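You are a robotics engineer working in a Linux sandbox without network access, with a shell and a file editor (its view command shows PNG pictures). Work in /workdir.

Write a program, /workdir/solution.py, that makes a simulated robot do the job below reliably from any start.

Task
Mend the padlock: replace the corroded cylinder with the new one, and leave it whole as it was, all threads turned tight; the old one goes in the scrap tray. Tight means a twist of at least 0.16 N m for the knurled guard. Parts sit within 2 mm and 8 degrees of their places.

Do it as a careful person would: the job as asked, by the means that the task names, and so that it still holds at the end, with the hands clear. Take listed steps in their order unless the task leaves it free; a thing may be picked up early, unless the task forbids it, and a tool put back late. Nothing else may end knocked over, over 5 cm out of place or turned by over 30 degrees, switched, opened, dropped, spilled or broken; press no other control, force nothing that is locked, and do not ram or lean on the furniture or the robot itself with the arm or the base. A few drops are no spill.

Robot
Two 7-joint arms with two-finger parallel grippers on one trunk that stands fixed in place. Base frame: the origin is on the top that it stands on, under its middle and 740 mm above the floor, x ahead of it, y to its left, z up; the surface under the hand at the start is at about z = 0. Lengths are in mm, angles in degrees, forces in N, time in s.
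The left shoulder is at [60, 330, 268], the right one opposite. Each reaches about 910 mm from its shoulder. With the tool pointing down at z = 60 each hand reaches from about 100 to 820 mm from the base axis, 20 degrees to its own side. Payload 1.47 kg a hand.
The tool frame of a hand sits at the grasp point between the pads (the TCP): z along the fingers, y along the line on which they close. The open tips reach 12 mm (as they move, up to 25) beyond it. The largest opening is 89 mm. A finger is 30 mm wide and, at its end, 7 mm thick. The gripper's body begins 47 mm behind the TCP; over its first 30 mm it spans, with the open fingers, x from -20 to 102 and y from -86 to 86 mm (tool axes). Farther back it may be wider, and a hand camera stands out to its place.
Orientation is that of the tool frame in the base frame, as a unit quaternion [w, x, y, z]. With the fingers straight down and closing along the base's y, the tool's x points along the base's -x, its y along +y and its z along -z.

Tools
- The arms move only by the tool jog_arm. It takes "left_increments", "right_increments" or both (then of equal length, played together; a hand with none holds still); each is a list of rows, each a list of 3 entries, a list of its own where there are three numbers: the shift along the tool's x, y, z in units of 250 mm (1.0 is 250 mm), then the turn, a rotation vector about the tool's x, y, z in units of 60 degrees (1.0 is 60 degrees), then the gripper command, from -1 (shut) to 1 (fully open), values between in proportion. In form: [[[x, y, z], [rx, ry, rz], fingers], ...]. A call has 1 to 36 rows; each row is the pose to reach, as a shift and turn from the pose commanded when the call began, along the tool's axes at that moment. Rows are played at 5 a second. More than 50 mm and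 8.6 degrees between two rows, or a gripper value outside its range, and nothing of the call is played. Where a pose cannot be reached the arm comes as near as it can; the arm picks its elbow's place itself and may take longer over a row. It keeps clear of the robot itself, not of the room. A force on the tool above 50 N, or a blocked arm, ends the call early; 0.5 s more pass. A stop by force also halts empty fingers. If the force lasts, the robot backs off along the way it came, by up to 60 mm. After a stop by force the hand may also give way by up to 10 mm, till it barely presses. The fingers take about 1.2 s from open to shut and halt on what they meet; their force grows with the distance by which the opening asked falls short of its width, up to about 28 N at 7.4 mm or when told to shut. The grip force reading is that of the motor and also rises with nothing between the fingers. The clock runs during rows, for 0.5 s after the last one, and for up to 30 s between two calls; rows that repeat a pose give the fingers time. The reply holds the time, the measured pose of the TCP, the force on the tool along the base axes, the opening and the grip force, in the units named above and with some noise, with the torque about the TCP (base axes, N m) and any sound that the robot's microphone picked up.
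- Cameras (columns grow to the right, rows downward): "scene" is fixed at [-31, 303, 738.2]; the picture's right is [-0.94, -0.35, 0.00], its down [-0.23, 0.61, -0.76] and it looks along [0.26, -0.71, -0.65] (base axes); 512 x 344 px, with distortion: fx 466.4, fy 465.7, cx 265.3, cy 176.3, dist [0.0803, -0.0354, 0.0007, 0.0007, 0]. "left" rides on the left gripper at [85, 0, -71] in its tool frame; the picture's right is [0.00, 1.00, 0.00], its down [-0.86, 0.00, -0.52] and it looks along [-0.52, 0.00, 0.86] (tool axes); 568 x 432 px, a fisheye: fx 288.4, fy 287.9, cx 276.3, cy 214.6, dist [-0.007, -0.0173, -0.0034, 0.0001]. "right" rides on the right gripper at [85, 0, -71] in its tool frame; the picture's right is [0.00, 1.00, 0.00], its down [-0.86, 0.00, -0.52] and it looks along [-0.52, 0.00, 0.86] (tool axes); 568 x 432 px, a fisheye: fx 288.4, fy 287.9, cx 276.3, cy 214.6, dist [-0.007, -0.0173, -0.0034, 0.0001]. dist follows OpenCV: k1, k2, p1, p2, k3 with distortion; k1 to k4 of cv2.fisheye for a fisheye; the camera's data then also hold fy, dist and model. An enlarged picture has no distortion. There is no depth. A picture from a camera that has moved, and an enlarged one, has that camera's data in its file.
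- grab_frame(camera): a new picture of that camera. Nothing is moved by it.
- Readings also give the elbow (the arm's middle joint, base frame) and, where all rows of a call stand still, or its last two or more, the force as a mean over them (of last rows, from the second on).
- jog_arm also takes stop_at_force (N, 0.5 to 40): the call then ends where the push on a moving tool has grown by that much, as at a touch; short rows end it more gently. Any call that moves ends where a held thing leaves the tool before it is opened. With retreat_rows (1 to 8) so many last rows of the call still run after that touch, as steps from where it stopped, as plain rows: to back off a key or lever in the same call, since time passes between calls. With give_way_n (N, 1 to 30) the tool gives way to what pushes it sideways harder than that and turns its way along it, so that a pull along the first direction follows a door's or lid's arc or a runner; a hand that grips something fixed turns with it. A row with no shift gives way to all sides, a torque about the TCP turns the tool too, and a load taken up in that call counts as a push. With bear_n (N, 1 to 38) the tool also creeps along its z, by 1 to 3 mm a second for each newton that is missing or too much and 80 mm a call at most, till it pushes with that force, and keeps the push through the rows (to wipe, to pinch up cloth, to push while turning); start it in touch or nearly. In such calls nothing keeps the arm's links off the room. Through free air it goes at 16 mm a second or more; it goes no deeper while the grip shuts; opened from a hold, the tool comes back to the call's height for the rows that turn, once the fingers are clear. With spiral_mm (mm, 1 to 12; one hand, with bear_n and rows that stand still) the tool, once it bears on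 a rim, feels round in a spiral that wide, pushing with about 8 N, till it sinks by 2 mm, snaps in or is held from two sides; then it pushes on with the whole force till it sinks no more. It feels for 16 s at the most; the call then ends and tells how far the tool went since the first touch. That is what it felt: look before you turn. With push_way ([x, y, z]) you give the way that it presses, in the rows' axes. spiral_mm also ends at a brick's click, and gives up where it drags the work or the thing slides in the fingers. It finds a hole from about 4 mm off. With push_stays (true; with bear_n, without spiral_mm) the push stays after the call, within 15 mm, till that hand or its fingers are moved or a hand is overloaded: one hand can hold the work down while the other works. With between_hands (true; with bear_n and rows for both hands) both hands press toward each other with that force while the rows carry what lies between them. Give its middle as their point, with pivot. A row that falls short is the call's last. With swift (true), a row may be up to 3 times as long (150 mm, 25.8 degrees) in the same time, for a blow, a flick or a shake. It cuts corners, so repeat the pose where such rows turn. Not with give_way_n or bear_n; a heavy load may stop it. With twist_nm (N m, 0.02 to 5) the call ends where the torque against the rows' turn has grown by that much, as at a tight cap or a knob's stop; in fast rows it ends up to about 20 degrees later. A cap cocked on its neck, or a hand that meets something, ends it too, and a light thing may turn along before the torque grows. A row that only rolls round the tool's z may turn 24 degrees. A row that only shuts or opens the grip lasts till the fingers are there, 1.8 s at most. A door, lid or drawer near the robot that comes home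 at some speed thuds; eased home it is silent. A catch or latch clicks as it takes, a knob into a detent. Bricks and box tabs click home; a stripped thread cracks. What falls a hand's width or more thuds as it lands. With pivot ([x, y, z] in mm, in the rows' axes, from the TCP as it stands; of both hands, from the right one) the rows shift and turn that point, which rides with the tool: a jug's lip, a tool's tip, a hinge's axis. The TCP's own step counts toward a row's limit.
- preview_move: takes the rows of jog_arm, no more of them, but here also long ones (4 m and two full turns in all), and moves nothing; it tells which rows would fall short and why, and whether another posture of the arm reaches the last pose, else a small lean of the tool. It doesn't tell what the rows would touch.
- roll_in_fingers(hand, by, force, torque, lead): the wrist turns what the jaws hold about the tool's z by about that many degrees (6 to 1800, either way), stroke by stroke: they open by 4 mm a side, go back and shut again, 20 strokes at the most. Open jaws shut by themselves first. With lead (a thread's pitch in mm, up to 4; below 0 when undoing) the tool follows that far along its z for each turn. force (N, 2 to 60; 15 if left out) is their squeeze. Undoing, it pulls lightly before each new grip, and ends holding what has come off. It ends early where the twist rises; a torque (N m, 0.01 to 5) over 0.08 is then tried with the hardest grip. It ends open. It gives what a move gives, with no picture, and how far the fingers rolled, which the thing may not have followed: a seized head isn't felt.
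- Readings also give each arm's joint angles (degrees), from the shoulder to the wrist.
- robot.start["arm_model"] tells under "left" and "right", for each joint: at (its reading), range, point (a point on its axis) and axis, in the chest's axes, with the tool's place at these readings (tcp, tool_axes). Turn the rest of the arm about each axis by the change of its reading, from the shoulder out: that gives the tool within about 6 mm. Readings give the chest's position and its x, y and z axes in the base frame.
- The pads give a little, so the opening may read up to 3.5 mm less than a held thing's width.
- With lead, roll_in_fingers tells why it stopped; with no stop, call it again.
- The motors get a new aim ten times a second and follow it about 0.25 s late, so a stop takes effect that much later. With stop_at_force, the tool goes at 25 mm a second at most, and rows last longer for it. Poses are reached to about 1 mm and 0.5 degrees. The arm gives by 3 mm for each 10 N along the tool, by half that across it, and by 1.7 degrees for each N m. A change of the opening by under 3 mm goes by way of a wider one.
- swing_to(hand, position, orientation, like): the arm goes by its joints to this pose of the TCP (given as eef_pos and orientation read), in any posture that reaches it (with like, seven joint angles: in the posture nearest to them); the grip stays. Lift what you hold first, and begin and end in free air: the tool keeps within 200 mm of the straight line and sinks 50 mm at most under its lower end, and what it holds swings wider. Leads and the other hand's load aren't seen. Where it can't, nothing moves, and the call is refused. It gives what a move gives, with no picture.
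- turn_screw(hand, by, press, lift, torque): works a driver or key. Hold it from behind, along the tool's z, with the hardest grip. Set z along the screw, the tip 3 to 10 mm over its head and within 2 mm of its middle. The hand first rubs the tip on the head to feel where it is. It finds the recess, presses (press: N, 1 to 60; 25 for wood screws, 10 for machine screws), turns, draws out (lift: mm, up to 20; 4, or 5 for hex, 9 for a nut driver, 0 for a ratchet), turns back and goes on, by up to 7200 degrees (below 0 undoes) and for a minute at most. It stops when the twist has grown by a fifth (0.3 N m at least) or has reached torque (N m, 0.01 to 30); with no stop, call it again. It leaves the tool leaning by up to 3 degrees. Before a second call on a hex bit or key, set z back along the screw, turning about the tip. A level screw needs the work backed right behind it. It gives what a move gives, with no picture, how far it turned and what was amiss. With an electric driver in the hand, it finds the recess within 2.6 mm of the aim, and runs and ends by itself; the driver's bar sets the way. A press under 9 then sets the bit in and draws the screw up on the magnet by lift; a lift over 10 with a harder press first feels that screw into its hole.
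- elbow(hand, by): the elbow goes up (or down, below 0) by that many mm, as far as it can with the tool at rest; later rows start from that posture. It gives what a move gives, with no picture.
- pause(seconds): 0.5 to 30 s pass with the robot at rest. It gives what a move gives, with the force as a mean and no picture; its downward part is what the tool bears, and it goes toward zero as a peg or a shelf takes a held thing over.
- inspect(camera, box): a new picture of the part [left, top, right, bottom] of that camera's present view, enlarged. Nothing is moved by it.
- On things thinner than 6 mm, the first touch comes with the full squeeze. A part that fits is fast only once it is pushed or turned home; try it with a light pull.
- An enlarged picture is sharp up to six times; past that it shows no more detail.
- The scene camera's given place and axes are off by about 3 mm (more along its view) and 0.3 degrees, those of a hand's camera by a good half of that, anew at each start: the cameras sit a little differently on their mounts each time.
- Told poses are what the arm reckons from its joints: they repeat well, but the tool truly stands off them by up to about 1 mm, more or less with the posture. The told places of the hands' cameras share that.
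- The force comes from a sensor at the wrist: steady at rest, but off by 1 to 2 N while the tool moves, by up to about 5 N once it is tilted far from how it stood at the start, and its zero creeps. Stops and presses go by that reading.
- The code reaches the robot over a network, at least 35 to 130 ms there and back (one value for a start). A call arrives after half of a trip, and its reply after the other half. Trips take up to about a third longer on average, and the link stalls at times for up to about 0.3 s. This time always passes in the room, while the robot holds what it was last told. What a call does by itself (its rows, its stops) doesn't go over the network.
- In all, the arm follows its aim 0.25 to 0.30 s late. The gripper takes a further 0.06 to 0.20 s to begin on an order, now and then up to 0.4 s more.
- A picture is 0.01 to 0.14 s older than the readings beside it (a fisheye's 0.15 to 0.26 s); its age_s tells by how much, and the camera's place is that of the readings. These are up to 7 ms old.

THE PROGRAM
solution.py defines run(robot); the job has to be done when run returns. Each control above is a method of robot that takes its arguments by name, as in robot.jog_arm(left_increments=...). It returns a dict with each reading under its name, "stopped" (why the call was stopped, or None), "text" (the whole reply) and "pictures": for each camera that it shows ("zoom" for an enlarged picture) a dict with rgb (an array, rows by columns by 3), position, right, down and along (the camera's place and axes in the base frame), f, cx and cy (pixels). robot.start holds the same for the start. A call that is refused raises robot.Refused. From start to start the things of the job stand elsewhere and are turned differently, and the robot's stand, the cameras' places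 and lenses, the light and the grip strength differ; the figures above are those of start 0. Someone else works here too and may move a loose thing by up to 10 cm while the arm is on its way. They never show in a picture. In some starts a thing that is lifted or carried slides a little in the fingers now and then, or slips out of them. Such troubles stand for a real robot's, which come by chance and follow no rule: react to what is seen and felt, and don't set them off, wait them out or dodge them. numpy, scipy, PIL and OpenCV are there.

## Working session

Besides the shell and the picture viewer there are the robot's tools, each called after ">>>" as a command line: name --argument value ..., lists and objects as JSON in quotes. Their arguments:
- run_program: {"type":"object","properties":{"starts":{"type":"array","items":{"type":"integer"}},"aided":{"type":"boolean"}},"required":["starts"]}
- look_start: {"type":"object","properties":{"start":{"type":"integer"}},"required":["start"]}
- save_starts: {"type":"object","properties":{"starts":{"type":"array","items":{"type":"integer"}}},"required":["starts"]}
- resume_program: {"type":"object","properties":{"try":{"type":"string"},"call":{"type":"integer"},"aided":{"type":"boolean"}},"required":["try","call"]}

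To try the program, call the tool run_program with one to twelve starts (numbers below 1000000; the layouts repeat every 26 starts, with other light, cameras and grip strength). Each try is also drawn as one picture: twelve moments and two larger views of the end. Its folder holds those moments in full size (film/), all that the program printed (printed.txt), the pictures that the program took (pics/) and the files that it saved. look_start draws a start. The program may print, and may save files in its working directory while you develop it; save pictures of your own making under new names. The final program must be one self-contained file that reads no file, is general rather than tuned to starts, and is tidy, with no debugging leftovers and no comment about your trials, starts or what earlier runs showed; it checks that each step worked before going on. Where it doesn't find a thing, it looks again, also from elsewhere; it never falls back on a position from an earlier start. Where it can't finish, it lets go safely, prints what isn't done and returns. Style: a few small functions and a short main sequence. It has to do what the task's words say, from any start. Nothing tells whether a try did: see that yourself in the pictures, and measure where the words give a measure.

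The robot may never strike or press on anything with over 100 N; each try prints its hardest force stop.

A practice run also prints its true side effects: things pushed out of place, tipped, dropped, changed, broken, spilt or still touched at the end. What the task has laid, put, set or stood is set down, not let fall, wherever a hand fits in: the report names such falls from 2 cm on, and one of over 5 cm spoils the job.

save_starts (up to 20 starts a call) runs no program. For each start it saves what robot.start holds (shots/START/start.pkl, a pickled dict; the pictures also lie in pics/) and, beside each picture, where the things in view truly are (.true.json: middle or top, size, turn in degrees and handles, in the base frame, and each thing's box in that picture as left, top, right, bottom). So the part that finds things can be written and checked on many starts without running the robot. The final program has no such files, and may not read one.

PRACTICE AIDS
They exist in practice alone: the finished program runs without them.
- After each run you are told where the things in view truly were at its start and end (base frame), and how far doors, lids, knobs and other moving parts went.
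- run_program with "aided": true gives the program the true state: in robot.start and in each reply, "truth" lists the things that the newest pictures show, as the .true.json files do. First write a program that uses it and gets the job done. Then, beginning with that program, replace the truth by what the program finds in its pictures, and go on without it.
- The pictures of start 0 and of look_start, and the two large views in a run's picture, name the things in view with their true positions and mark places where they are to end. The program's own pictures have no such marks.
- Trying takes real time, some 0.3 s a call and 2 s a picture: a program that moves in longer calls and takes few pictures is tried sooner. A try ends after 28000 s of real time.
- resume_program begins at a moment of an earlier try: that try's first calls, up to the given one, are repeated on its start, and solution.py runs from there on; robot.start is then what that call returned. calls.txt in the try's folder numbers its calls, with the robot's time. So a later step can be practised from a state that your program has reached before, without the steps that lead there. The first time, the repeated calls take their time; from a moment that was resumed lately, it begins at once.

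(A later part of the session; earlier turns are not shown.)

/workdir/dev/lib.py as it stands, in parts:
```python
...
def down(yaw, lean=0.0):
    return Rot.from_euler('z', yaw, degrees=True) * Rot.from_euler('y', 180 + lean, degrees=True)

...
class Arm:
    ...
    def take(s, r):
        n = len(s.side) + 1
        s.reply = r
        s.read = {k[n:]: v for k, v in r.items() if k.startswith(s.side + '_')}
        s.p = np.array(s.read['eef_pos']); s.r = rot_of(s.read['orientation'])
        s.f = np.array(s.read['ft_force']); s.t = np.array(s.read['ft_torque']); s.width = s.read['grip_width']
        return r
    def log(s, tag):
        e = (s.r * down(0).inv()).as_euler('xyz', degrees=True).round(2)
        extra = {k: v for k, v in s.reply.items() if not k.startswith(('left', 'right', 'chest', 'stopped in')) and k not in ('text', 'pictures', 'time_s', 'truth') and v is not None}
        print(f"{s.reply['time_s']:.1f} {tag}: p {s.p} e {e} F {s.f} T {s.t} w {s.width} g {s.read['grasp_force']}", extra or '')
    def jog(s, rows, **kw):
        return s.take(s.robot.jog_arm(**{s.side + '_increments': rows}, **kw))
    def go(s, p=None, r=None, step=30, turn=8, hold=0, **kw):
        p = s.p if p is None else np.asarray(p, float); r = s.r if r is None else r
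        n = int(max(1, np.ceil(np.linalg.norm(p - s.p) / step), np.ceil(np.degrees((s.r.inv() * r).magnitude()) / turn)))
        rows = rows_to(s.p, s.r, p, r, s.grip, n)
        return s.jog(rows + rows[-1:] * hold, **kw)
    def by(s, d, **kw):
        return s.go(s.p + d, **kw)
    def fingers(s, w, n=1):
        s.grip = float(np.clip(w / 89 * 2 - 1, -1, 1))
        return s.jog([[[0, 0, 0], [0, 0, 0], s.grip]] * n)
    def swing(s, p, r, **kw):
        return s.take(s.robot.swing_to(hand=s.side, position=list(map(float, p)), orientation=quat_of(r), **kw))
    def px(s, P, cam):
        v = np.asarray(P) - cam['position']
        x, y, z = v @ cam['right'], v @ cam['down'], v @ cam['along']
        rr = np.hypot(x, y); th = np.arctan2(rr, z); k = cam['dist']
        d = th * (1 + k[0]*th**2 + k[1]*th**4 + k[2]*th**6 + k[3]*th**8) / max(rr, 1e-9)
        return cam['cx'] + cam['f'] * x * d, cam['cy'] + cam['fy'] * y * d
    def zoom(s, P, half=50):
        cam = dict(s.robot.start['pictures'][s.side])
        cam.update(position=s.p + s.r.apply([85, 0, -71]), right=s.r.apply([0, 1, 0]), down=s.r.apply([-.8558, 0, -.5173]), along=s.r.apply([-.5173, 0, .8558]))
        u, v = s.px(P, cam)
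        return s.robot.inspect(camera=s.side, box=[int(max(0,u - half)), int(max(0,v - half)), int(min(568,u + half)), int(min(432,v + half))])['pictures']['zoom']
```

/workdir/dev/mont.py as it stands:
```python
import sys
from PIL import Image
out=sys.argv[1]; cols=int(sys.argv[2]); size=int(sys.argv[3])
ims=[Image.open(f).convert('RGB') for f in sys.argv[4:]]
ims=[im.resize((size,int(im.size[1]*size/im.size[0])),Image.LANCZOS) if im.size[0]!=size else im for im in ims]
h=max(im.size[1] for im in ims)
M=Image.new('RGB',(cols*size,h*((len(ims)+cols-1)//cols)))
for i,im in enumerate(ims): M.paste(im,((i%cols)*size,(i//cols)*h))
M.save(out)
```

```bash
cd /workdir; tail -3 runs/007_start6/calls.txt; python3 - <<'E'
s=open('dev/lib.py').read()
s=s.replace("cam = dict(s.robot.start['pictures'][s.side])","cam = dict(f=288.4, fy=287.9, cx=280, cy=214.6, dist=[-0.007, -0.0173, -0.0034, 0.0001])")
s+='''
def truth(robot, *names):
    for t in robot.grab_frame(camera='right')['truth']:
        if any(n in t['name'] for n in names): print('    ', t['name'], t.get('centre'), t['yaw'], t.get('tilt'))
'''
open('dev/lib.py','w').write(s)
E
cat dev/lib.py > solution.py; cat >> solution.py <<'E'

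def run(robot):
    a = Arm(robot, 'right'); D = down(180)
    L = np.array([198., -360, 0])
    a.grip = -1
    a.by([0,0,25], step=5); a.log('up')
    a.go(a.p + [30,0,10], D)
    a.zoom(a.p - [0,0,15], 90)
    a.go([290,-400,170], D); a.log('over')
    a.go([290,-400,45], D); a.log('low')
    a.go([290,-400,20], D, step=2, stop_at_force=3); a.log('down')
    a.fingers(60); a.log('open')
    a.by([0,0,140]); a.log('up')
    a.go(L + [0,0,170], D); a.log('above')
    a.zoom(L + [0,0,115], 50)
    a.fingers(40)
    a.go(L + [0,0,135], D, step=10); a.log('at')
    a.zoom(L + [0,0,115], 70)
    a.fingers(0); a.log('shut')
    for k in range(8):
        a.by([0,0,3]); a.log('pull')
    truth(robot, 'corr', 'body')
    a.by([0,0,25]); a.log('up')
    a.zoom(a.p - [0,0,30], 70)
    a.go([290,-320,180], D); a.log('over')
    a.go([290,-320,60], D); a.log('low')
    a.go([290,-320,40], D, step=2, stop_at_force=3); a.log('down')
    a.fingers(60); a.log('open')
    a.by([0,0,140]); a.log('up')
    a.go(L + [0,0,160], D); a.log('above')
    a.zoom(L + [0,0,108], 45)
    a.go(L + [-20,0,210], down(180, 25)); a.log('above')
    a.zoom(L + [0,0,108], 35)
E
```

```text
38 157.2 s grab_frame
39 177.3 s roll_in_fingers
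40 177.3 s grab_frame
```

>>> resume_program --try "007_start6" --call 39 --aided true

```text
start 6: the program ran to its end; ended at 214 s after 34 calls; force stops 0; side effects: none; picture: runs/008_start6/film.png
truly, at the start (base frame, mm): new cylinder middle [189.0, -211.0, 17.0], turned 160.0 degrees; knurled guard middle [198.0, -360.0, 112.0], turned -90.0 degrees; weather cover middle [198.0, -360.0, 109.0], turned -90.0 degrees; corroded cylinder middle [198.0, -360.0, 103.0], turned -90.0 degrees; scrap top [101.0, -519.0, 4.0], turned -112.0 degrees; leaflet middle [446.0, -261.0, 133.0], turned -84.0 degrees; leaflet middle [447.0, 200.0, 133.0], turned -90.0 degrees; knurled nut middle [253.0, 5.0, 5.0], turned -90.0 degrees; steel collar middle [248.0, 85.0, 4.0], turned -90.0 degrees; number dial middle [158.0, 20.0, 4.0], turned 10.0 degrees; number dial middle [158.0, 95.0, 4.0], turned 175.0 degrees; number dial middle [83.0, 10.0, 4.0], turned 80.0 degrees; padlock body middle [198.0, -360.0, 58.0], turned -90.0 degrees
truly, at the end (base frame, mm): new cylinder middle [189.0, -211.0, 17.0], turned 160.0 degrees; knurled guard middle [290.0, -400.0, 12.0], turned -18.0 degrees; weather cover middle [230.0, -480.0, 17.0], turned -90.0 degrees; corroded cylinder middle [291.0, -320.0, 17.0], turned -89.0 degrees; scrap top [101.0, -519.0, 4.0], turned -112.0 degrees; padlock body middle [198.0, -360.0, 58.0], turned -90.0 degrees; scrap tray middle [101.0, -519.0, 15.0], turned -112.0 degrees; leaflet middle [446.0, -261.0, 133.0], turned -84.0 degrees; leaflet middle [447.0, 200.0, 133.0], turned -90.0 degrees; knurled nut middle [253.0, 5.0, 5.0], turned -90.0 degrees; steel collar middle [248.0, 85.0, 4.0], turned -90.0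 degrees; number dial middle [158.0, 20.0, 4.0], turned 10.0 degrees; number dial middle [158.0, 95.0, 4.0], turned 175.0 degrees; number dial middle [83.0, 10.0, 4.0], turned 80.0 degrees
5  169. ] e [   0.23    0.11 -179.89] F [-0.2 -0.1 -0.2] T [ 0.02 -0.04 -0.01] w 60.1 g 0.0 
194.9 at: p [ 197.6 -359.8  134.2] e [ -0.46  -0.12 179.66] F [-0.5 -0.1  0.1] T [ 0.03 -0.06  0.  ] w 40.0 g 0.1 
196.4 shut: p [ 197.6 -359.9  134.3] e [ -0.34  -0.12 179.66] F [-0.2 -0.9  0.1] T [ 0.03 -0.05 -0.01] w 20.1 g 27.6 
197.2 pull: p [ 197.6 -360.1  137.4] e [ -0.34  -0.12 179.66] F [-0.4 -0.2 -0.4] T [ 0.03 -0.05 -0.01] w 20.1 g 27.5 
198.0 pull: p [ 197.4 -360.1  140. ] e [ -0.34  -0.12 179.66] F [-0.6 -0.4 -0.5] T [ 0.07 -0.08 -0.01] w 20.1 g 28.2 
198.8 pull: p [ 197.5 -360.1  143.3] e [ -0.34  -0.12 179.66] F [-0.5  0.  -0.4] T [ 0.   -0.07 -0.01] w 20.1 g 28.0 
199.6 pull: p [ 197.5 -360.   146.4] e [ -0.46  -0.   179.66] F [-0.4 -0.2 -0.7] T [ 0.04 -0.06 -0.01] w 20.1 g 27.9 
200.4 pull: p [ 197.5 -359.8  149.4] e [ -0.46  -0.12 179.66] F [-0.7 -0.4 -0.5] T [ 0.07 -0.1  -0.01] w 20.1 g 28.0 
201.2 pull: p [ 197.5 -359.9  152.1] e [ -0.34  -0.12 179.66] F [-0.5  0.  -0.6] T [ 0.   -0.07 -0.01] w 20.1 g 28.0 
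202.0 pull: p [ 198.5 -360.2  155.8] e [ -0.34  -0.12 179.66] F [-0.6  0.  -0.5] T [ 0.01 -0.07  0.  ] w 20.1 g 27.6 
202.8 pull: p [ 197.9 -360.1  158.8] e [ -0.34  -0.12 179.66] F [-0.7 -0.2 -0.4] T [ 0.03 -0.1  -0.01] w 20.1 g 28.2 
     corroded cylinder [198.0, -360.0, 127.0] -90.0 0
     padlock body [198.0, -360.0, 58.0] -90.0 0
203.6 up: p [ 198.  -360.   183.6] e [ -0.34  -0.12 179.66] F [-0.4 -0.1 -0.4] T [ 0.01 -0.06 -0.01] w 20.1 g 27.8 
205.1 over: p [ 289.8 -320.1  179.8] e [  -0.     -0.11 -179.89] F [-0.7 -0.3 -0.7] T [ 0.04 -0.1  -0.01] w 20.1 g 27.3 
206.5 low: p [ 289.9 -320.6   60.6] e [   0.23   -0.   -179.89] F [-0.6  0.1 -0.5] T [ 0.   -0.09  0.  ] w 20.1 g 28.3 
208.8 down: p [ 290.7 -320.2   48.6] e [   0.23   -0.   -179.77] F [-0.4 -0.1  0.6] T [ 0.02 -0.04  0.  ] w 20.1 g 27.5 {'stopped': "stopped in row 9 (right hand): the force on the tool changed by as much as was asked; the commanded pose now lies on the row's line, as far along as the tool got"}
210.4 open: p [ 290.7 -320.3   48.5] e [  -0.34    0.12 -179.77] F [-0.5  0.1  0.5] T [ 0.   -0.08  0.  ] w 59.5 g 0.1 
211.9 up: p [ 290.2 -319.7  188.7] e [  -0.34    0.34 -179.89] F [-0.7  0.3  0.3] T [-0.03 -0.08 -0.02] w 59.5 g 0.1 
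213.3 above: p [ 198.  -359.4  159.6] e [  0.23   0.34 179.66] F [-0.5 -0.1  0.2] T [ 0.01 -0.07  0.  ] w 59.5 g 0.0 
214.2 above: p [ 195.2 -360.1  167.1] e [  0.22   3.21 179.55] F [-0.7 -0.4  0.2] T [ 0.07 -0.09  0.  ] w 59.5 g 0.0
```

```bash
cd /workdir; cat runs/008*/printed.txt | head -12; python3 dev/mont.py dev/a.png 3 500 runs/008*/pics/*zoom.png
```

```text
178.9 up: p [ 197.7 -359.4  165.7] e [ -0.18  -0.37 -59.75] F [-0.6  0.  -0.2] T [ 0.   -0.09  0.  ] w 33.5 g 28.3 
183.9 over: p [ 289.6 -399.7  170.7] e [   0.23    0.23 -179.66] F [-0.2 -0.2 -0.4] T [ 0.02 -0.04  0.  ] w 33.5 g 28.1 
185.5 low: p [ 289.1 -400.8   45. ] e [  0.    -0.11 179.66] F [-0.4 -0.2 -0.5] T [ 0.04 -0.05  0.  ] w 33.5 g 28.1 
187.9 down: p [ 290.6 -400.    31. ] e [  0.    -0.11 179.66] F [0.  0.  0.1] T [ 0.01 -0.06 -0.01] w 33.5 g 28.0 {'stopped': "stopped in row 9 (right hand): the force on the tool changed by as much as was asked; the commanded pose now lies on the row's line, as far along as the tool got"}
189.3 open: p [ 290.6 -400.    31. ] e [  0.    -0.11 179.66] F [-0.4  0.1  0.2] T [-0.01 -0.05  0.  ] w 60.1 g 0.0 
190.9 up: p [ 289.7 -399.6  171.4] e [   0.11   -0.   -179.89] F [-0.4 -0.3  0.2] T [ 0.05 -0.05  0.  ] w 60.1 g 0.1 
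192.3 above: p [ 198.7 -359.5  169. ] e [   0.23    0.11 -179.89] F [-0.2 -0.1 -0.2] T [ 0.02 -0.04 -0.01] w 60.1 g 0.0 
194.9 at: p [ 197.6 -359.8  134.2] e [ -0.46  -0.12 179.66] F [-0.5 -0.1  0.1] T [ 0.03 -0.06  0.  ] w 40.0 g 0.1 
196.4 shut: p [ 197.6 -359.9  134.3] e [ -0.34  -0.12 179.66] F [-0.2 -0.9  0.1] T [ 0.03 -0.05 -0.01] w 20.1 g 27.6 
197.2 pull: p [ 197.6 -360.1  137.4] e [ -0.34  -0.12 179.66] F [-0.4 -0.2 -0.4] T [ 0.03 -0.05 -0.01] w 20.1 g 27.5 
198.0 pull: p [ 197.4 -360.1  140. ] e [ -0.34  -0.12 179.66] F [-0.6 -0.4 -0.5] T [ 0.07 -0.08 -0.01] w 20.1 g 28.2 
198.8 pull: p [ 197.5 -360.1  143.3] e [ -0.34  -0.12 179.66] F [-0.5  0.  -0.4] T [ 0.   -0.07 -0.01] w 20.1 g 28.0 
```

View /workdir/dev/a.png

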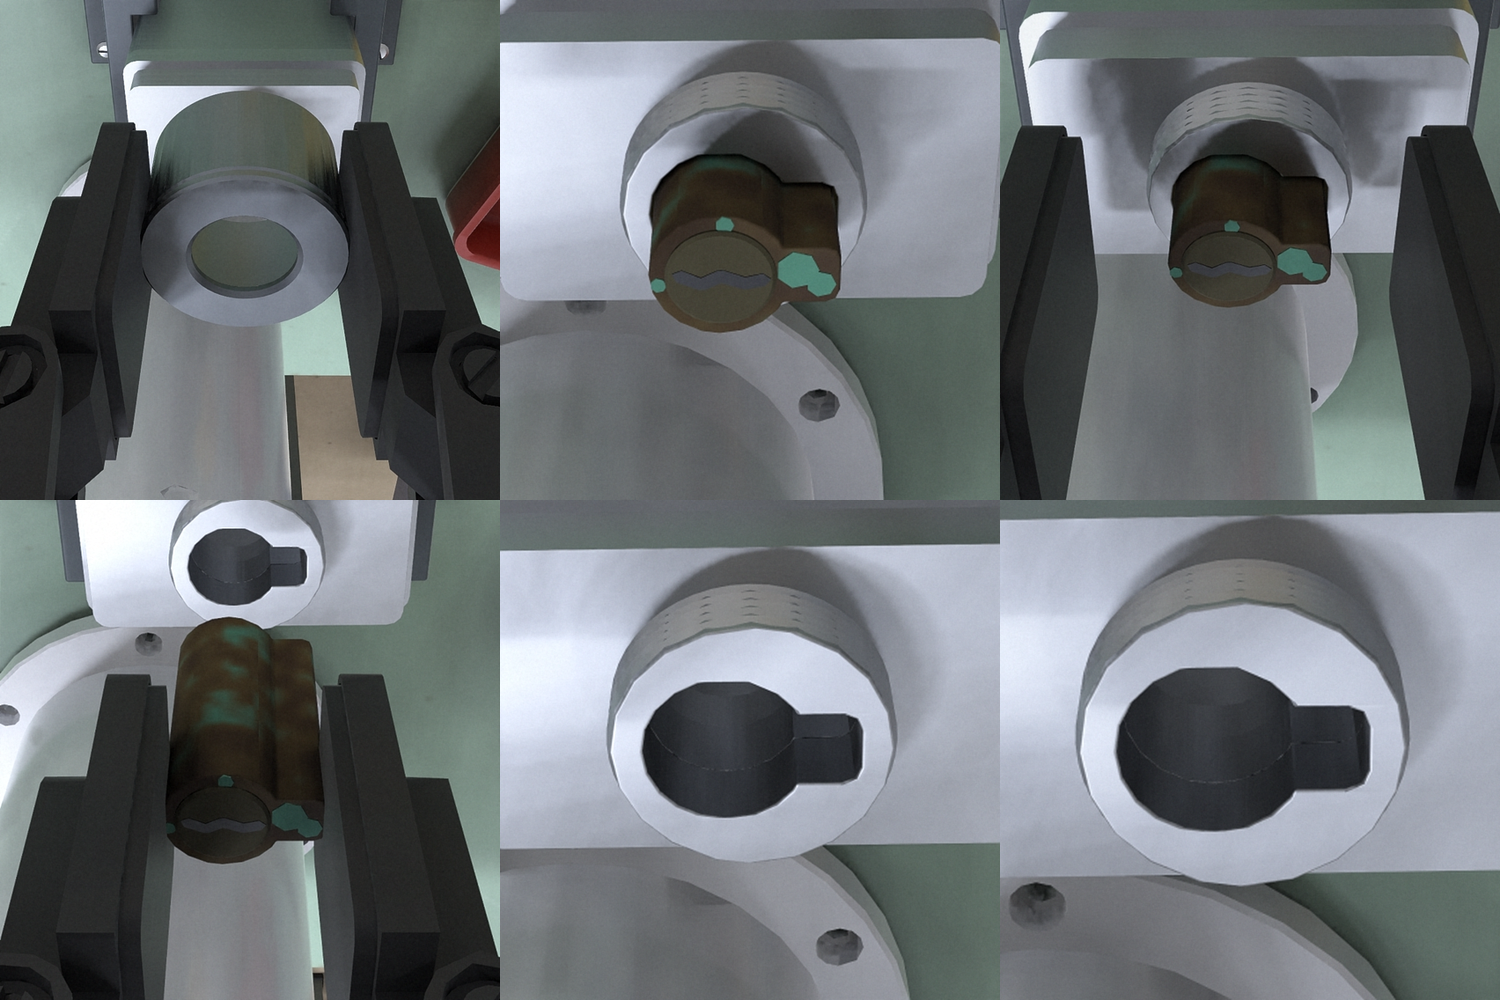

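```bash
cd /workdir
tail -3 runs/008_start6/calls.txt; cat dev/lib.py > solution.py; cat >> solution.py <<'E'

def run(robot):
    a = Arm(robot, 'right'); D = down(180)
    L = np.array([198., -360, 0])
    a.go([291,-320,170], D); a.fingers(40)
    a.go([291,-320,48.5], D, step=15); a.log('at')
    a.fingers(0); a.log('shut')
    a.go([291,-320,170], D)
    a.go(L + [1.5,1,162], D); a.log('above')
    a.zoom(L + [0,0,120], 70)
    a.go(L + [1.5,1,150], D, step=1.5, stop_at_force=3); a.log('touch')
    a.jog([[[0,0,0],[0,0,0],-1]]*3, bear_n=5, spiral_mm=3); a.log('spiral')
    a.zoom(L + [0,0,120], 70)
    truth(robot, 'corr', 'body')
    a.fingers(40); a.log('open')
    a.go(L + [0,0,170], D)
    a.zoom(L + [0,0,115], 50)
    a.go([290,-400,170], D); a.fingers(55)
    a.go([290,-400,32], D, step=15); a.log('at')
    a.fingers(0); a.log('shut')
    a.go([290,-400,170], D)
    a.go(L + [0,0,160], D); a.log('above')
    a.go(L + [0,0,130], D, step=1.5, stop_at_force=3); a.log('touch')
    truth(robot, 'guard', 'body')
    for k in range(6):
        a.take(robot.roll_in_fingers(hand='right', by=360, force=30, lead=1.5, torque=0.25)); a.log('roll'); 
        truth(robot, 'guard', 'body')
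        if a.reply['stopped']: break
    a.fingers(0); a.log('shut')
    for k in range(10):
        a.jog([[[0,0,0],[0,0,1/60],-1]]*4); a.log('turn')
    truth(robot, 'guard', 'body')
    a.fingers(50); a.log('open')
E
```

```text
71 213.4 s inspect
72 214.2 s jog_arm
73 214.2 s inspect
```

>>> resume_program --try "008_start6" --call 71 --aided true

```text
start 6: the program ran to its end; ended at 424 s after 43 calls; force stops 0; side effects: none; picture: runs/009_start6/film.png
truly, at the start (base frame, mm): new cylinder middle [189.0, -211.0, 17.0], turned 160.0 degrees; knurled guard middle [198.0, -360.0, 112.0], turned -90.0 degrees; weather cover middle [198.0, -360.0, 109.0], turned -90.0 degrees; corroded cylinder middle [198.0, -360.0, 103.0], turned -90.0 degrees; scrap top [101.0, -519.0, 4.0], turned -112.0 degrees; leaflet middle [446.0, -261.0, 133.0], turned -84.0 degrees; leaflet middle [447.0, 200.0, 133.0], turned -90.0 degrees; knurled nut middle [253.0, 5.0, 5.0], turned -90.0 degrees; steel collar middle [248.0, 85.0, 4.0], turned -90.0 degrees; number dial middle [158.0, 20.0, 4.0], turned 10.0 degrees; number dial middle [158.0, 95.0, 4.0], turned 175.0 degrees; number dial middle [83.0, 10.0, 4.0], turned 80.0 degrees; padlock body middle [198.0, -360.0, 58.0], turned -90.0 degrees
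truly, at the end (base frame, mm): new cylinder middle [189.0, -211.0, 17.0], turned 160.0 degrees; knurled guard middle [198.0, -360.0, 112.0], turned -145.0 degrees; weather cover middle [230.0, -480.0, 17.0], turned -90.0 degrees; corroded cylinder middle [198.0, -360.0, 103.0], turned -91.0 degrees; scrap top [101.0, -519.0, 4.0], turned -112.0 degrees; padlock body middle [198.0, -360.0, 58.0], turned -91.0 degrees; scrap tray middle [101.0, -519.0, 15.0], turned -112.0 degrees; leaflet middle [446.0, -261.0, 133.0], turned -84.0 degrees; leaflet middle [447.0, 200.0, 133.0], turned -90.0 degrees; knurled nut middle [253.0, 5.0, 5.0], turned -90.0 degrees; steel collar middle [248.0, 85.0, 4.0], turned -90.0 degrees; number dial middle [158.0, 20.0, 4.0], turned 10.0 degrees; number dial middle [158.0, 95.0, 4.0], turned 175.0 degrees; number dial middle [83.0, 10.0, 4.0], turned 80.0 degrees
0.01] w 50.8 g 0.1 {'fingers rolled': 360.0, 'strokes': 4}
     knurled guard [198.0, -360.0, 115.0] -15.0 0
     padlock body [198.0, -360.0, 58.0] -90.0 0
312.1 roll: p [ 198.1 -360.3  135.7] e [ 0.21 -0.09 44.77] F [-0.7  0.1  0. ] T [-0.02 -0.11 -0.01] w 51.1 g 0.1 {'fingers rolled': 360.0, 'strokes': 3}
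     knurled guard [198.0, -360.0, 114.0] -15.0 0
     padlock body [198.0, -360.0, 58.0] -90.0 0
373.5 roll: p [ 198.7 -360.2  141.7] e [  -1.04   -0.44 -177.82] F [-0.8 -0.1  0. ] T [ 0.01 -0.12 -0.01] w 51.1 g 0.1 {'fingers rolled': 360.0, 'strokes': 6}
     knurled guard [198.0, -360.0, 112.0] -20.0 0
     padlock body [198.0, -360.0, 58.0] -90.0 0
406.9 roll: p [ 198.6 -360.4  141.4] e [ -0.56  -0.58 178.05] F [-0.6  0.1 -0.1] T [-0.02 -0.1  -0.01] w 50.8 g 0.0 {'stopped': 'the twist at the wrist rose to the torque asked for', 'fingers rolled': 117.0, 'strokes': 4}
     knurled guard [198.0, -360.0, 112.0] -143.0 0
     padlock body [198.0, -360.0, 58.0] -89.0 0
408.4 shut: p [ 198.6 -360.3  141.4] e [ -0.56  -0.58 178.05] F [-0.7  0.3 -0.1] T [ 0.02 -0.12 -0.01] w 33.5 g 27.8 
409.8 turn: p [ 198.6 -360.3  141.5] e [ -0.56  -0.59 177.14] F [-0.6  0.2 -0.1] T [-0.02 -0.09  0.1 ] w 33.5 g 28.0 
411.2 turn: p [ 198.6 -360.3  141.5] e [ -0.55  -0.59 176.33] F [-0.6 -0.1 -0.2] T [-0.04 -0.11  0.19] w 33.5 g 27.8 
412.6 turn: p [ 198.6 -360.3  141.5] e [ -0.67  -0.6  175.65] F [-0.5 -0.4 -0.3] T [-0.01 -0.11  0.33] w 33.5 g 28.3 
414.0 turn: p [ 198.7 -360.3  141.5] e [ -0.67  -0.49 174.73] F [-0.4 -0.5  0. ] T [-0.01 -0.15  0.27] w 33.5 g 28.0 
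415.4 turn: p [ 198.8 -360.3  141.5] e [ -0.55  -0.49 173.81] F [-0.5 -0.4  0. ] T [-0.02 -0.12  0.31] w 34.1 g 27.9 
416.8 turn: p [ 198.9 -360.3  141.5] e [ -0.54  -0.49 172.78] F [-0.5 -0.5 -0.2] T [-0.02 -0.11  0.27] w 34.1 g 27.6 
418.2 turn: p [ 198.9 -360.4  141.4] e [ -0.54  -0.5  171.74] F [-0.7 -0.3 -0.4] T [-0.02 -0.11  0.32] w 34.1 g 27.7 
419.6 turn: p [ 198.9 -360.4  141.4] e [ -0.53  -0.51 170.36] F [-0.9 -0.4  0. ] T [-0.01 -0.13  0.28] w 34.1 g 27.9 
421.0 turn: p [ 198.8 -360.4  141.4] e [ -0.41  -0.5  169.45] F [-1.  -0.6 -0.1] T [ 0.02 -0.11  0.29] w 34.1 g 27.4 
422.4 turn: p [ 198.8 -360.4  141.4] e [ -0.41  -0.5  168.41] F [-0.7 -0.7  0. ] T [ 0.   -0.13  0.28] w 34.1 g 28.3 
     knurled guard [198.0, -360.0, 112.0] -145.0 0
     padlock body [198.0, -360.0, 58.0] -91.0 0
423.6 open: p [ 198.9 -360.4  141.4] e [ -0.41  -0.5  167.83] F [-0.9  0.1  0. ] T [-0.02 -0.14 -0.01] w 49.9 g 0.1
```

```bash
cd /workdir; cat runs/009*/printed.txt | head -24; python3 dev/mont.py dev/a.png 3 400 runs/009*/pics/*zoom.png
```

```text
218.4 at: p [ 291.4 -320.6   48.5] e [   0.11   -0.23 -179.77] F [-0.9  0.1  0.3] T [-0.01 -0.13 -0.01] w 39.7 g 0.0 
219.8 shut: p [ 291.1 -320.5   48.2] e [  0.23   0.23 179.66] F [-0.6  0.1  0.5] T [-0.01 -0.07  0.  ] w 20.1 g 27.8 
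222.8 above: p [ 199.6 -358.8  162. ] e [  -0.23   -0.23 -179.66] F [-0.2  0.1 -0.5] T [-0.02 -0.03 -0.01] w 20.1 g 28.0 
224.9 touch: p [ 199.9 -359.2  155.9] e [ -0.23  -0.23 179.77] F [-1.2 -0.2  0.1] T [-0.06 -0.08 -0.01] w 20.1 g 27.7 {'stopped': "stopped in row 7 (right hand): the force on the tool changed by as much as was asked; the commanded pose now lies on the row's line, as far along as the tool got"}
231.2 spiral: p [ 198.4 -360.1  133.9] e [ -0.23   0.8  179.65] F [-0.6  0.1  0.6] T [-0.01 -0.07  0.  ] w 20.1 g 27.5 {'stopped': 'stopped in row 3 (right hand): it sank and bears again, or is held from two sides; the commanded pose is now the measured one', 'the right tool went since the first touch': [-1.5, -0.5, -21.3]}
     corroded cylinder [198.0, -360.0, 103.0] -89.0 0
     padlock body [198.0, -360.0, 58.0] -90.0 0
232.7 open: p [ 198.5 -360.1  133.9] e [ -0.23   0.8  179.65] F [-0.4  0.1  0.1] T [-0.02 -0.06  0.  ] w 40.0 g 0.0 
239.1 at: p [ 289.4 -400.1   32.2] e [  -0.     -0.34 -179.89] F [-0.9  0.   0.1] T [ 0.01 -0.13  0.  ] w 54.9 g 0.0 
240.4 shut: p [ 289.4 -400.2   32.4] e [  -0.     -0.23 -179.89] F [-0.8  0.   0.5] T [ 0.01 -0.12 -0.01] w 33.5 g 27.8 
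243.6 above: p [ 197.9 -360.2  159.5] e [  -0.11   -0.11 -180.  ] F [-0.3  0.1 -0.2] T [ 0.   -0.04  0.  ] w 33.5 g 27.7 
247.3 touch: p [ 198.1 -360.1  139. ] e [  -0.23   -0.23 -179.88] F [-1.5  0.6 -0.6] T [-0.03 -0.08  0.  ] w 33.5 g 28.2 {'stopped': "stopped in row 16 (right hand): the force on the tool changed by as much as was asked; the commanded pose now lies on the row's line, as far along as the tool got"}
     knurled guard [199.0, -360.0, 118.0] -14.0 1
     padlock body [198.0, -360.0, 58.0] -90.0 0
280.0 roll: p [ 198.6 -360.1  137.1] e [  0.25   0.03 112.59] F [-0.5  0.3  0.3] T [-0.05 -0.08 -0.01] w 50.8 g 0.1 {'fingers rolled': 360.0, 'strokes': 4}
     knurled guard [198.0, -360.0, 115.0] -15.0 0
     padlock body [198.0, -360.0, 58.0] -90.0 0
312.1 roll: p [ 198.1 -360.3  135.7] e [ 0.21 -0.09 44.77] F [-0.7  0.1  0. ] T [-0.02 -0.11 -0.01] w 51.1 g 0.1 {'fingers rolled': 360.0, 'strokes': 3}
     knurled guard [198.0, -360.0, 114.0] -15.0 0
     padlock body [198.0, -360.0, 58.0] -90.0 0
373.5 roll: p [ 198.7 -360.2  141.7] e [  -1.04   -0.44 -177.82] F [-0.8 -0.1  0. ] T [ 0.01 -0.12 -0.01] w 51.1 g 0.1 {'fingers rolled': 360.0, 'strokes': 6}
     knurled guard [198.0, -360.0, 112.0] -20.0 0
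     padlock body [198.0, -360.0, 58.0] -90.0 0
406.9 roll: p [ 198.6 -360.4  141.4] e [ -0.56  -0.58 178.05] F [-0.6  0.1 -0.1] T [-0.02 -0.1  -0.01] w 50.8 g 0.0 {'stopped': 'the twist at the wrist rose to the torque asked for', 'fingers rolled': 117.0, 'strokes': 4}
```

View /workdir/dev/a.png

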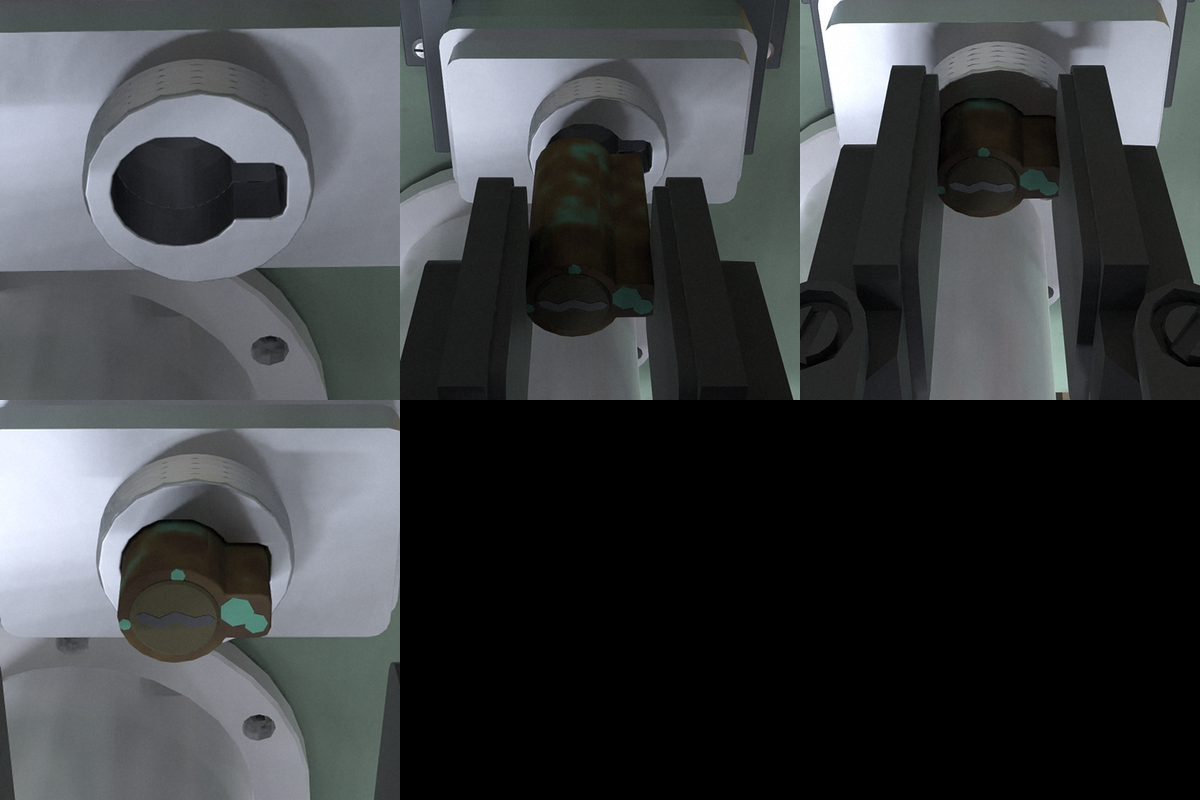

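```bash
cd /workdir
cat dev/lib.py > solution.py; cat >> solution.py <<'E'

def run(robot):
    a = Arm(robot, 'right'); D = down(180); b = Arm(robot, 'left')
    def zoom(a, P, half):
        cam = dict(robot.start['pictures'][a.side])
        cam.update(position=a.p + a.r.apply([85, 0, -71]), right=a.r.apply([0, 1, 0]), down=a.r.apply([-.8558, 0, -.5173]), along=a.r.apply([-.5173, 0, .8558]))
        u, v = a.px(P, cam)
        return robot.inspect(camera=a.side, box=[int(max(0,u - half)), int(max(0,v - half)), int(min(568,u + half)), int(min(432,v + half))])['pictures']['zoom']
    import pickle
    out = []
    def keep(tag, a, pic):
        out.append(dict(tag=tag, side=a.side, p=a.p, q=a.read['orientation'], w=a.width, pic=pic, joints=a.read['joint angles']))
    keep('fingers', b, zoom(b, b.p, 150))
    b.swing([300, 150, 400], down(0))
    a.swing([260,-330,330], D, like=[0,-56,0,142,0,90,0]); a.log('survey')
    r = robot.grab_frame(camera='right'); keep('survey', a, r['pictures']['right'])
    T = {t['name']: t for t in r['truth']}
    keep('fingers', a, zoom(a, a.p, 150))
    if 'new cylinder' in T: keep('cyl', a, zoom(a, T['new cylinder']['centre'], 30))
    L = np.array(T['weather cover']['centre']) * [1,1,0]
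    for yaw in (180, 90, 270):
        if yaw == 270: a.go(r=D)
        a.go(L + [20,0,290], down(yaw), hold=1); keep('cover', a, zoom(a, L + [0,0,120], 60))
    for yaw in (180, 135, 225):
        a.go(L + [0,0,165], down(yaw), hold=1); keep('cover', a, zoom(a, L + [0,0,120], 100))
    a.go(L + [0,0,165], D, hold=1)
    keep('fingers', a, zoom(a, a.p, 150))
    a.fingers(40); keep('fingers', a, zoom(a, a.p+[0,0,-10], 100))
    a.fingers(15); keep('fingers', a, zoom(a, a.p+[0,0,-10], 70))
    pickle.dump((out, T), open('data.pkl', 'wb'))
E
```

```text
(no output)
```

>>> run_program --starts '[7,8,11,19]' --aided true

```text
start 7: the program ran to its end; ended at 29 s after 25 calls; force stops 0; side effects: none; picture: runs/010_start7/film.png
truly, at the start (base frame, mm): new cylinder middle [161.0, -261.0, 17.0], turned -104.0 degrees; knurled guard middle [198.0, -360.0, 112.0], turned -90.0 degrees; weather cover middle [198.0, -360.0, 109.0], turned -90.0 degrees; scrap top [242.0, -552.0, 4.0], turned -96.0 degrees; leaflet middle [447.0, 200.0, 133.0], turned -90.0 degrees; leaflet middle [421.0, -262.0, 133.0], turned -85.0 degrees; knurled nut middle [253.0, 5.0, 5.0], turned -90.0 degrees; steel collar middle [248.0, 85.0, 4.0], turned -90.0 degrees; scrap tray middle [242.0, -552.0, 15.0], turned -96.0 degrees; number dial middle [158.0, 20.0, 4.0], turned 10.0 degrees; number dial middle [158.0, 95.0, 4.0], turned 175.0 degrees
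truly, at the end (base frame, mm): new cylinder middle [161.0, -261.0, 17.0], turned -104.0 degrees; knurled guard middle [198.0, -360.0, 112.0], turned -90.0 degrees; weather cover middle [198.0, -360.0, 109.0], turned -90.0 degrees; corroded cylinder middle [198.0, -360.0, 103.0], turned -90.0 degrees; scrap top [242.0, -552.0, 4.0], turned -96.0 degrees; padlock body middle [198.0, -360.0, 58.0], turned -90.0 degrees; leaflet middle [421.0, -262.0, 133.0], turned -85.0 degrees; scrap tray middle [242.0, -552.0, 15.0], turned -96.0 degrees; leaflet middle [447.0, 200.0, 133.0], turned -90.0 degrees; knurled nut middle [253.0, 5.0, 5.0], turned -90.0 degrees; steel collar middle [248.0, 85.0, 4.0], turned -90.0 degrees; number dial middle [158.0, 20.0, 4.0], turned 10.0 degrees; number dial middle [83.0, 10.0, 4.0], turned 80.0 degrees; number dial middle [158.0, 95.0, 4.0], turned 175.0 degrees; dial lock body middle [248.0, 377.0, 58.0], turned -90.0 degrees
4.5 survey: p [ 259.6 -329.6  329.9] e [   0.23   -0.23 -179.89] F [ 0.   0.1 -0.1] T [-0.02  0.    0.  ] w 88.8 g 0.0

start 8: the program ran to its end; ended at 29 s after 25 calls; force stops 0; side effects: none; picture: runs/010_start8/film.png
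truly, at the start (base frame, mm): new cylinder middle [250.0, -301.0, 17.0], turned -63.0 degrees; knurled guard middle [198.0, -310.0, 112.0], turned -90.0 degrees; weather cover middle [198.0, -310.0, 109.0], turned -90.0 degrees; corroded cylinder middle [198.0, -310.0, 103.0], turned -90.0 degrees; scrap top [184.0, -505.0, 4.0], turned -94.0 degrees; leaflet middle [407.0, -208.0, 133.0], turned -82.0 degrees; knurled nut middle [253.0, 55.0, 5.0], turned -90.0 degrees; padlock body middle [198.0, -310.0, 58.0], turned -90.0 degrees; scrap tray middle [184.0, -505.0, 15.0], turned -94.0 degrees; steel collar middle [248.0, 135.0, 4.0], turned -90.0 degrees; number dial middle [158.0, 70.0, 4.0], turned 10.0 degrees
truly, at the end (base frame, mm): new cylinder middle [250.0, -301.0, 17.0], turned -63.0 degrees; knurled guard middle [198.0, -310.0, 112.0], turned -90.0 degrees; weather cover middle [198.0, -310.0, 109.0], turned -90.0 degrees; corroded cylinder middle [198.0, -310.0, 103.0], turned -90.0 degrees; scrap top [184.0, -505.0, 4.0], turned -94.0 degrees; padlock body middle [198.0, -310.0, 58.0], turned -90.0 degrees; leaflet middle [407.0, -208.0, 133.0], turned -82.0 degrees; scrap tray middle [184.0, -505.0, 15.0], turned -94.0 degrees; leaflet middle [447.0, 250.0, 133.0], turned -90.0 degrees; steel collar middle [248.0, 135.0, 4.0], turned -90.0 degrees; knurled nut middle [253.0, 55.0, 5.0], turned -90.0 degrees; number dial middle [158.0, 70.0, 4.0], turned 10.0 degrees; number dial middle [83.0, 60.0, 4.0], turned 80.0 degrees; number dial middle [158.0, 145.0, 4.0], turned 175.0 degrees
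4.5 survey: p [ 259.4 -329.5  329.6] e [  0.23  -0.11 180.  ] F [ 0.   0.3 -0.2] T [-0.03  0.   -0.01] w 88.9 g 0.1

start 11: the program ran to its end; ended at 32 s after 25 calls; force stops 0; side effects: none; picture: runs/010_start11/film.png
truly, at the start (base frame, mm): new cylinder middle [108.0, -243.0, 17.0], turned 16.0 degrees; knurled guard middle [198.0, -260.0, 112.0], turned -90.0 degrees; weather cover middle [198.0, -260.0, 109.0], turned -90.0 degrees; corroded cylinder middle [198.0, -260.0, 103.0], turned -90.0 degrees; scrap top [254.0, -433.0, 4.0], turned -114.0 degrees; leaflet middle [468.0, -286.0, 133.0], turned -78.0 degrees; scrap tray middle [254.0, -433.0, 15.0], turned -114.0 degrees; knurled nut middle [253.0, 105.0, 5.0], turned -90.0 degrees; padlock body middle [198.0, -260.0, 58.0], turned -90.0 degrees; steel collar middle [248.0, 185.0, 4.0], turned -90.0 degrees; leaflet middle [447.0, 300.0, 133.0], turned -90.0 degrees; number dial middle [158.0, 120.0, 4.0], turned 10.0 degrees
truly, at the end (base frame, mm): new cylinder middle [108.0, -243.0, 17.0], turned 16.0 degrees; knurled guard middle [198.0, -260.0, 112.0], turned -90.0 degrees; weather cover middle [198.0, -260.0, 109.0], turned -90.0 degrees; corroded cylinder middle [198.0, -260.0, 103.0], turned -90.0 degrees; scrap top [254.0, -433.0, 4.0], turned -114.0 degrees; padlock body middle [198.0, -260.0, 58.0], turned -90.0 degrees; scrap tray middle [254.0, -433.0, 15.0], turned -114.0 degrees; leaflet middle [468.0, -286.0, 133.0], turned -78.0 degrees; leaflet middle [447.0, 300.0, 133.0], turned -90.0 degrees; knurled nut middle [253.0, 105.0, 5.0], turned -90.0 degrees; steel collar middle [248.0, 185.0, 4.0], turned -90.0 degrees; number dial middle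 [158.0, 120.0, 4.0], turned 10.0 degrees; number dial middle [83.0, 110.0, 4.0], turned 80.0 degrees; number dial middle [158.0, 195.0, 4.0], turned 175.0 degrees
5.4 survey: p [ 260.4 -329.9  329.4] e [   0.11   -0.   -179.77] F [0.1 0.3 0.4] T [-0.03  0.02  0.  ] w 89.0 g 0.0

start 19: the program ran to its end; ended at 32 s after 25 calls; force stops 0; side effects: none; picture: runs/010_start19/film.png
truly, at the start (base frame, mm): new cylinder middle [63.0, -205.0, 17.0], turned 80.0 degrees; knurled guard middle [198.0, -260.0, 112.0], turned -90.0 degrees; weather cover middle [198.0, -260.0, 109.0], turned -90.0 degrees; corroded cylinder middle [198.0, -260.0, 103.0], turned -90.0 degrees; scrap top [192.0, -436.0, 4.0], turned -103.0 degrees; padlock body middle [198.0, -260.0, 58.0], turned -90.0 degrees; scrap tray middle [192.0, -436.0, 15.0], turned -103.0 degrees; leaflet middle [382.0, -163.0, 133.0], turned -86.0 degrees; knurled nut middle [253.0, 105.0, 5.0], turned -90.0 degrees
truly, at the end (base frame, mm): new cylinder middle [63.0, -205.0, 17.0], turned 80.0 degrees; knurled guard middle [198.0, -260.0, 112.0], turned -90.0 degrees; weather cover middle [198.0, -260.0, 109.0], turned -90.0 degrees; corroded cylinder middle [198.0, -260.0, 103.0], turned -90.0 degrees; scrap top [192.0, -436.0, 4.0], turned -103.0 degrees; padlock body middle [198.0, -260.0, 58.0], turned -90.0 degrees; leaflet middle [382.0, -163.0, 133.0], turned -86.0 degrees; scrap tray middle [192.0, -436.0, 15.0], turned -103.0 degrees; leaflet middle [447.0, 300.0, 133.0], turned -90.0 degrees; knurled nut middle [253.0, 105.0, 5.0], turned -90.0 degrees; steel collar middle [248.0, 185.0, 4.0], turned -90.0 degrees; number dial middle [158.0, 120.0, 4.0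], turned 10.0 degrees; number dial middle [83.0, 110.0, 4.0], turned 80.0 degrees; number dial middle [158.0, 195.0, 4.0], turned 175.0 degrees
5.8 survey: p [ 260.2 -329.9  330. ] e [  0.11   0.11 179.77] F [0.1 0.  0.3] T [0.   0.02 0.01] w 88.9 g 0.1
```

```bash
cd /workdir; ls runs/010_start7; python3 - <<'E'
import pickle
from PIL import Image
M=Image.new('RGB',(568*3,432*2+568))
for i,s in enumerate((7,8,11,19)):
    out,T=pickle.load(open(f'runs/010_start{s}/data.pkl','rb'))
    M.paste(Image.fromarray(out[1]['pic']['rgb']),((i%2)*568,(i//2)*432))
    c=[o for o in out if o['tag']=='cyl']
    if c: M.paste(Image.fromarray(c[0]['pic']['rgb']).resize((284,284)),(1136+(i%2)*284,(i//2)*284))
out,T=pickle.load(open(f'runs/010_start8/data.pkl','rb'))
for i,o in enumerate(out[-3:]):
    M.paste(Image.fromarray(o['pic']['rgb']),(i*568,864))
M.save('dev/a.png')
E
```

```text
calls.txt
data.pkl
film
film.png
pics
printed.txt
solution.py
```

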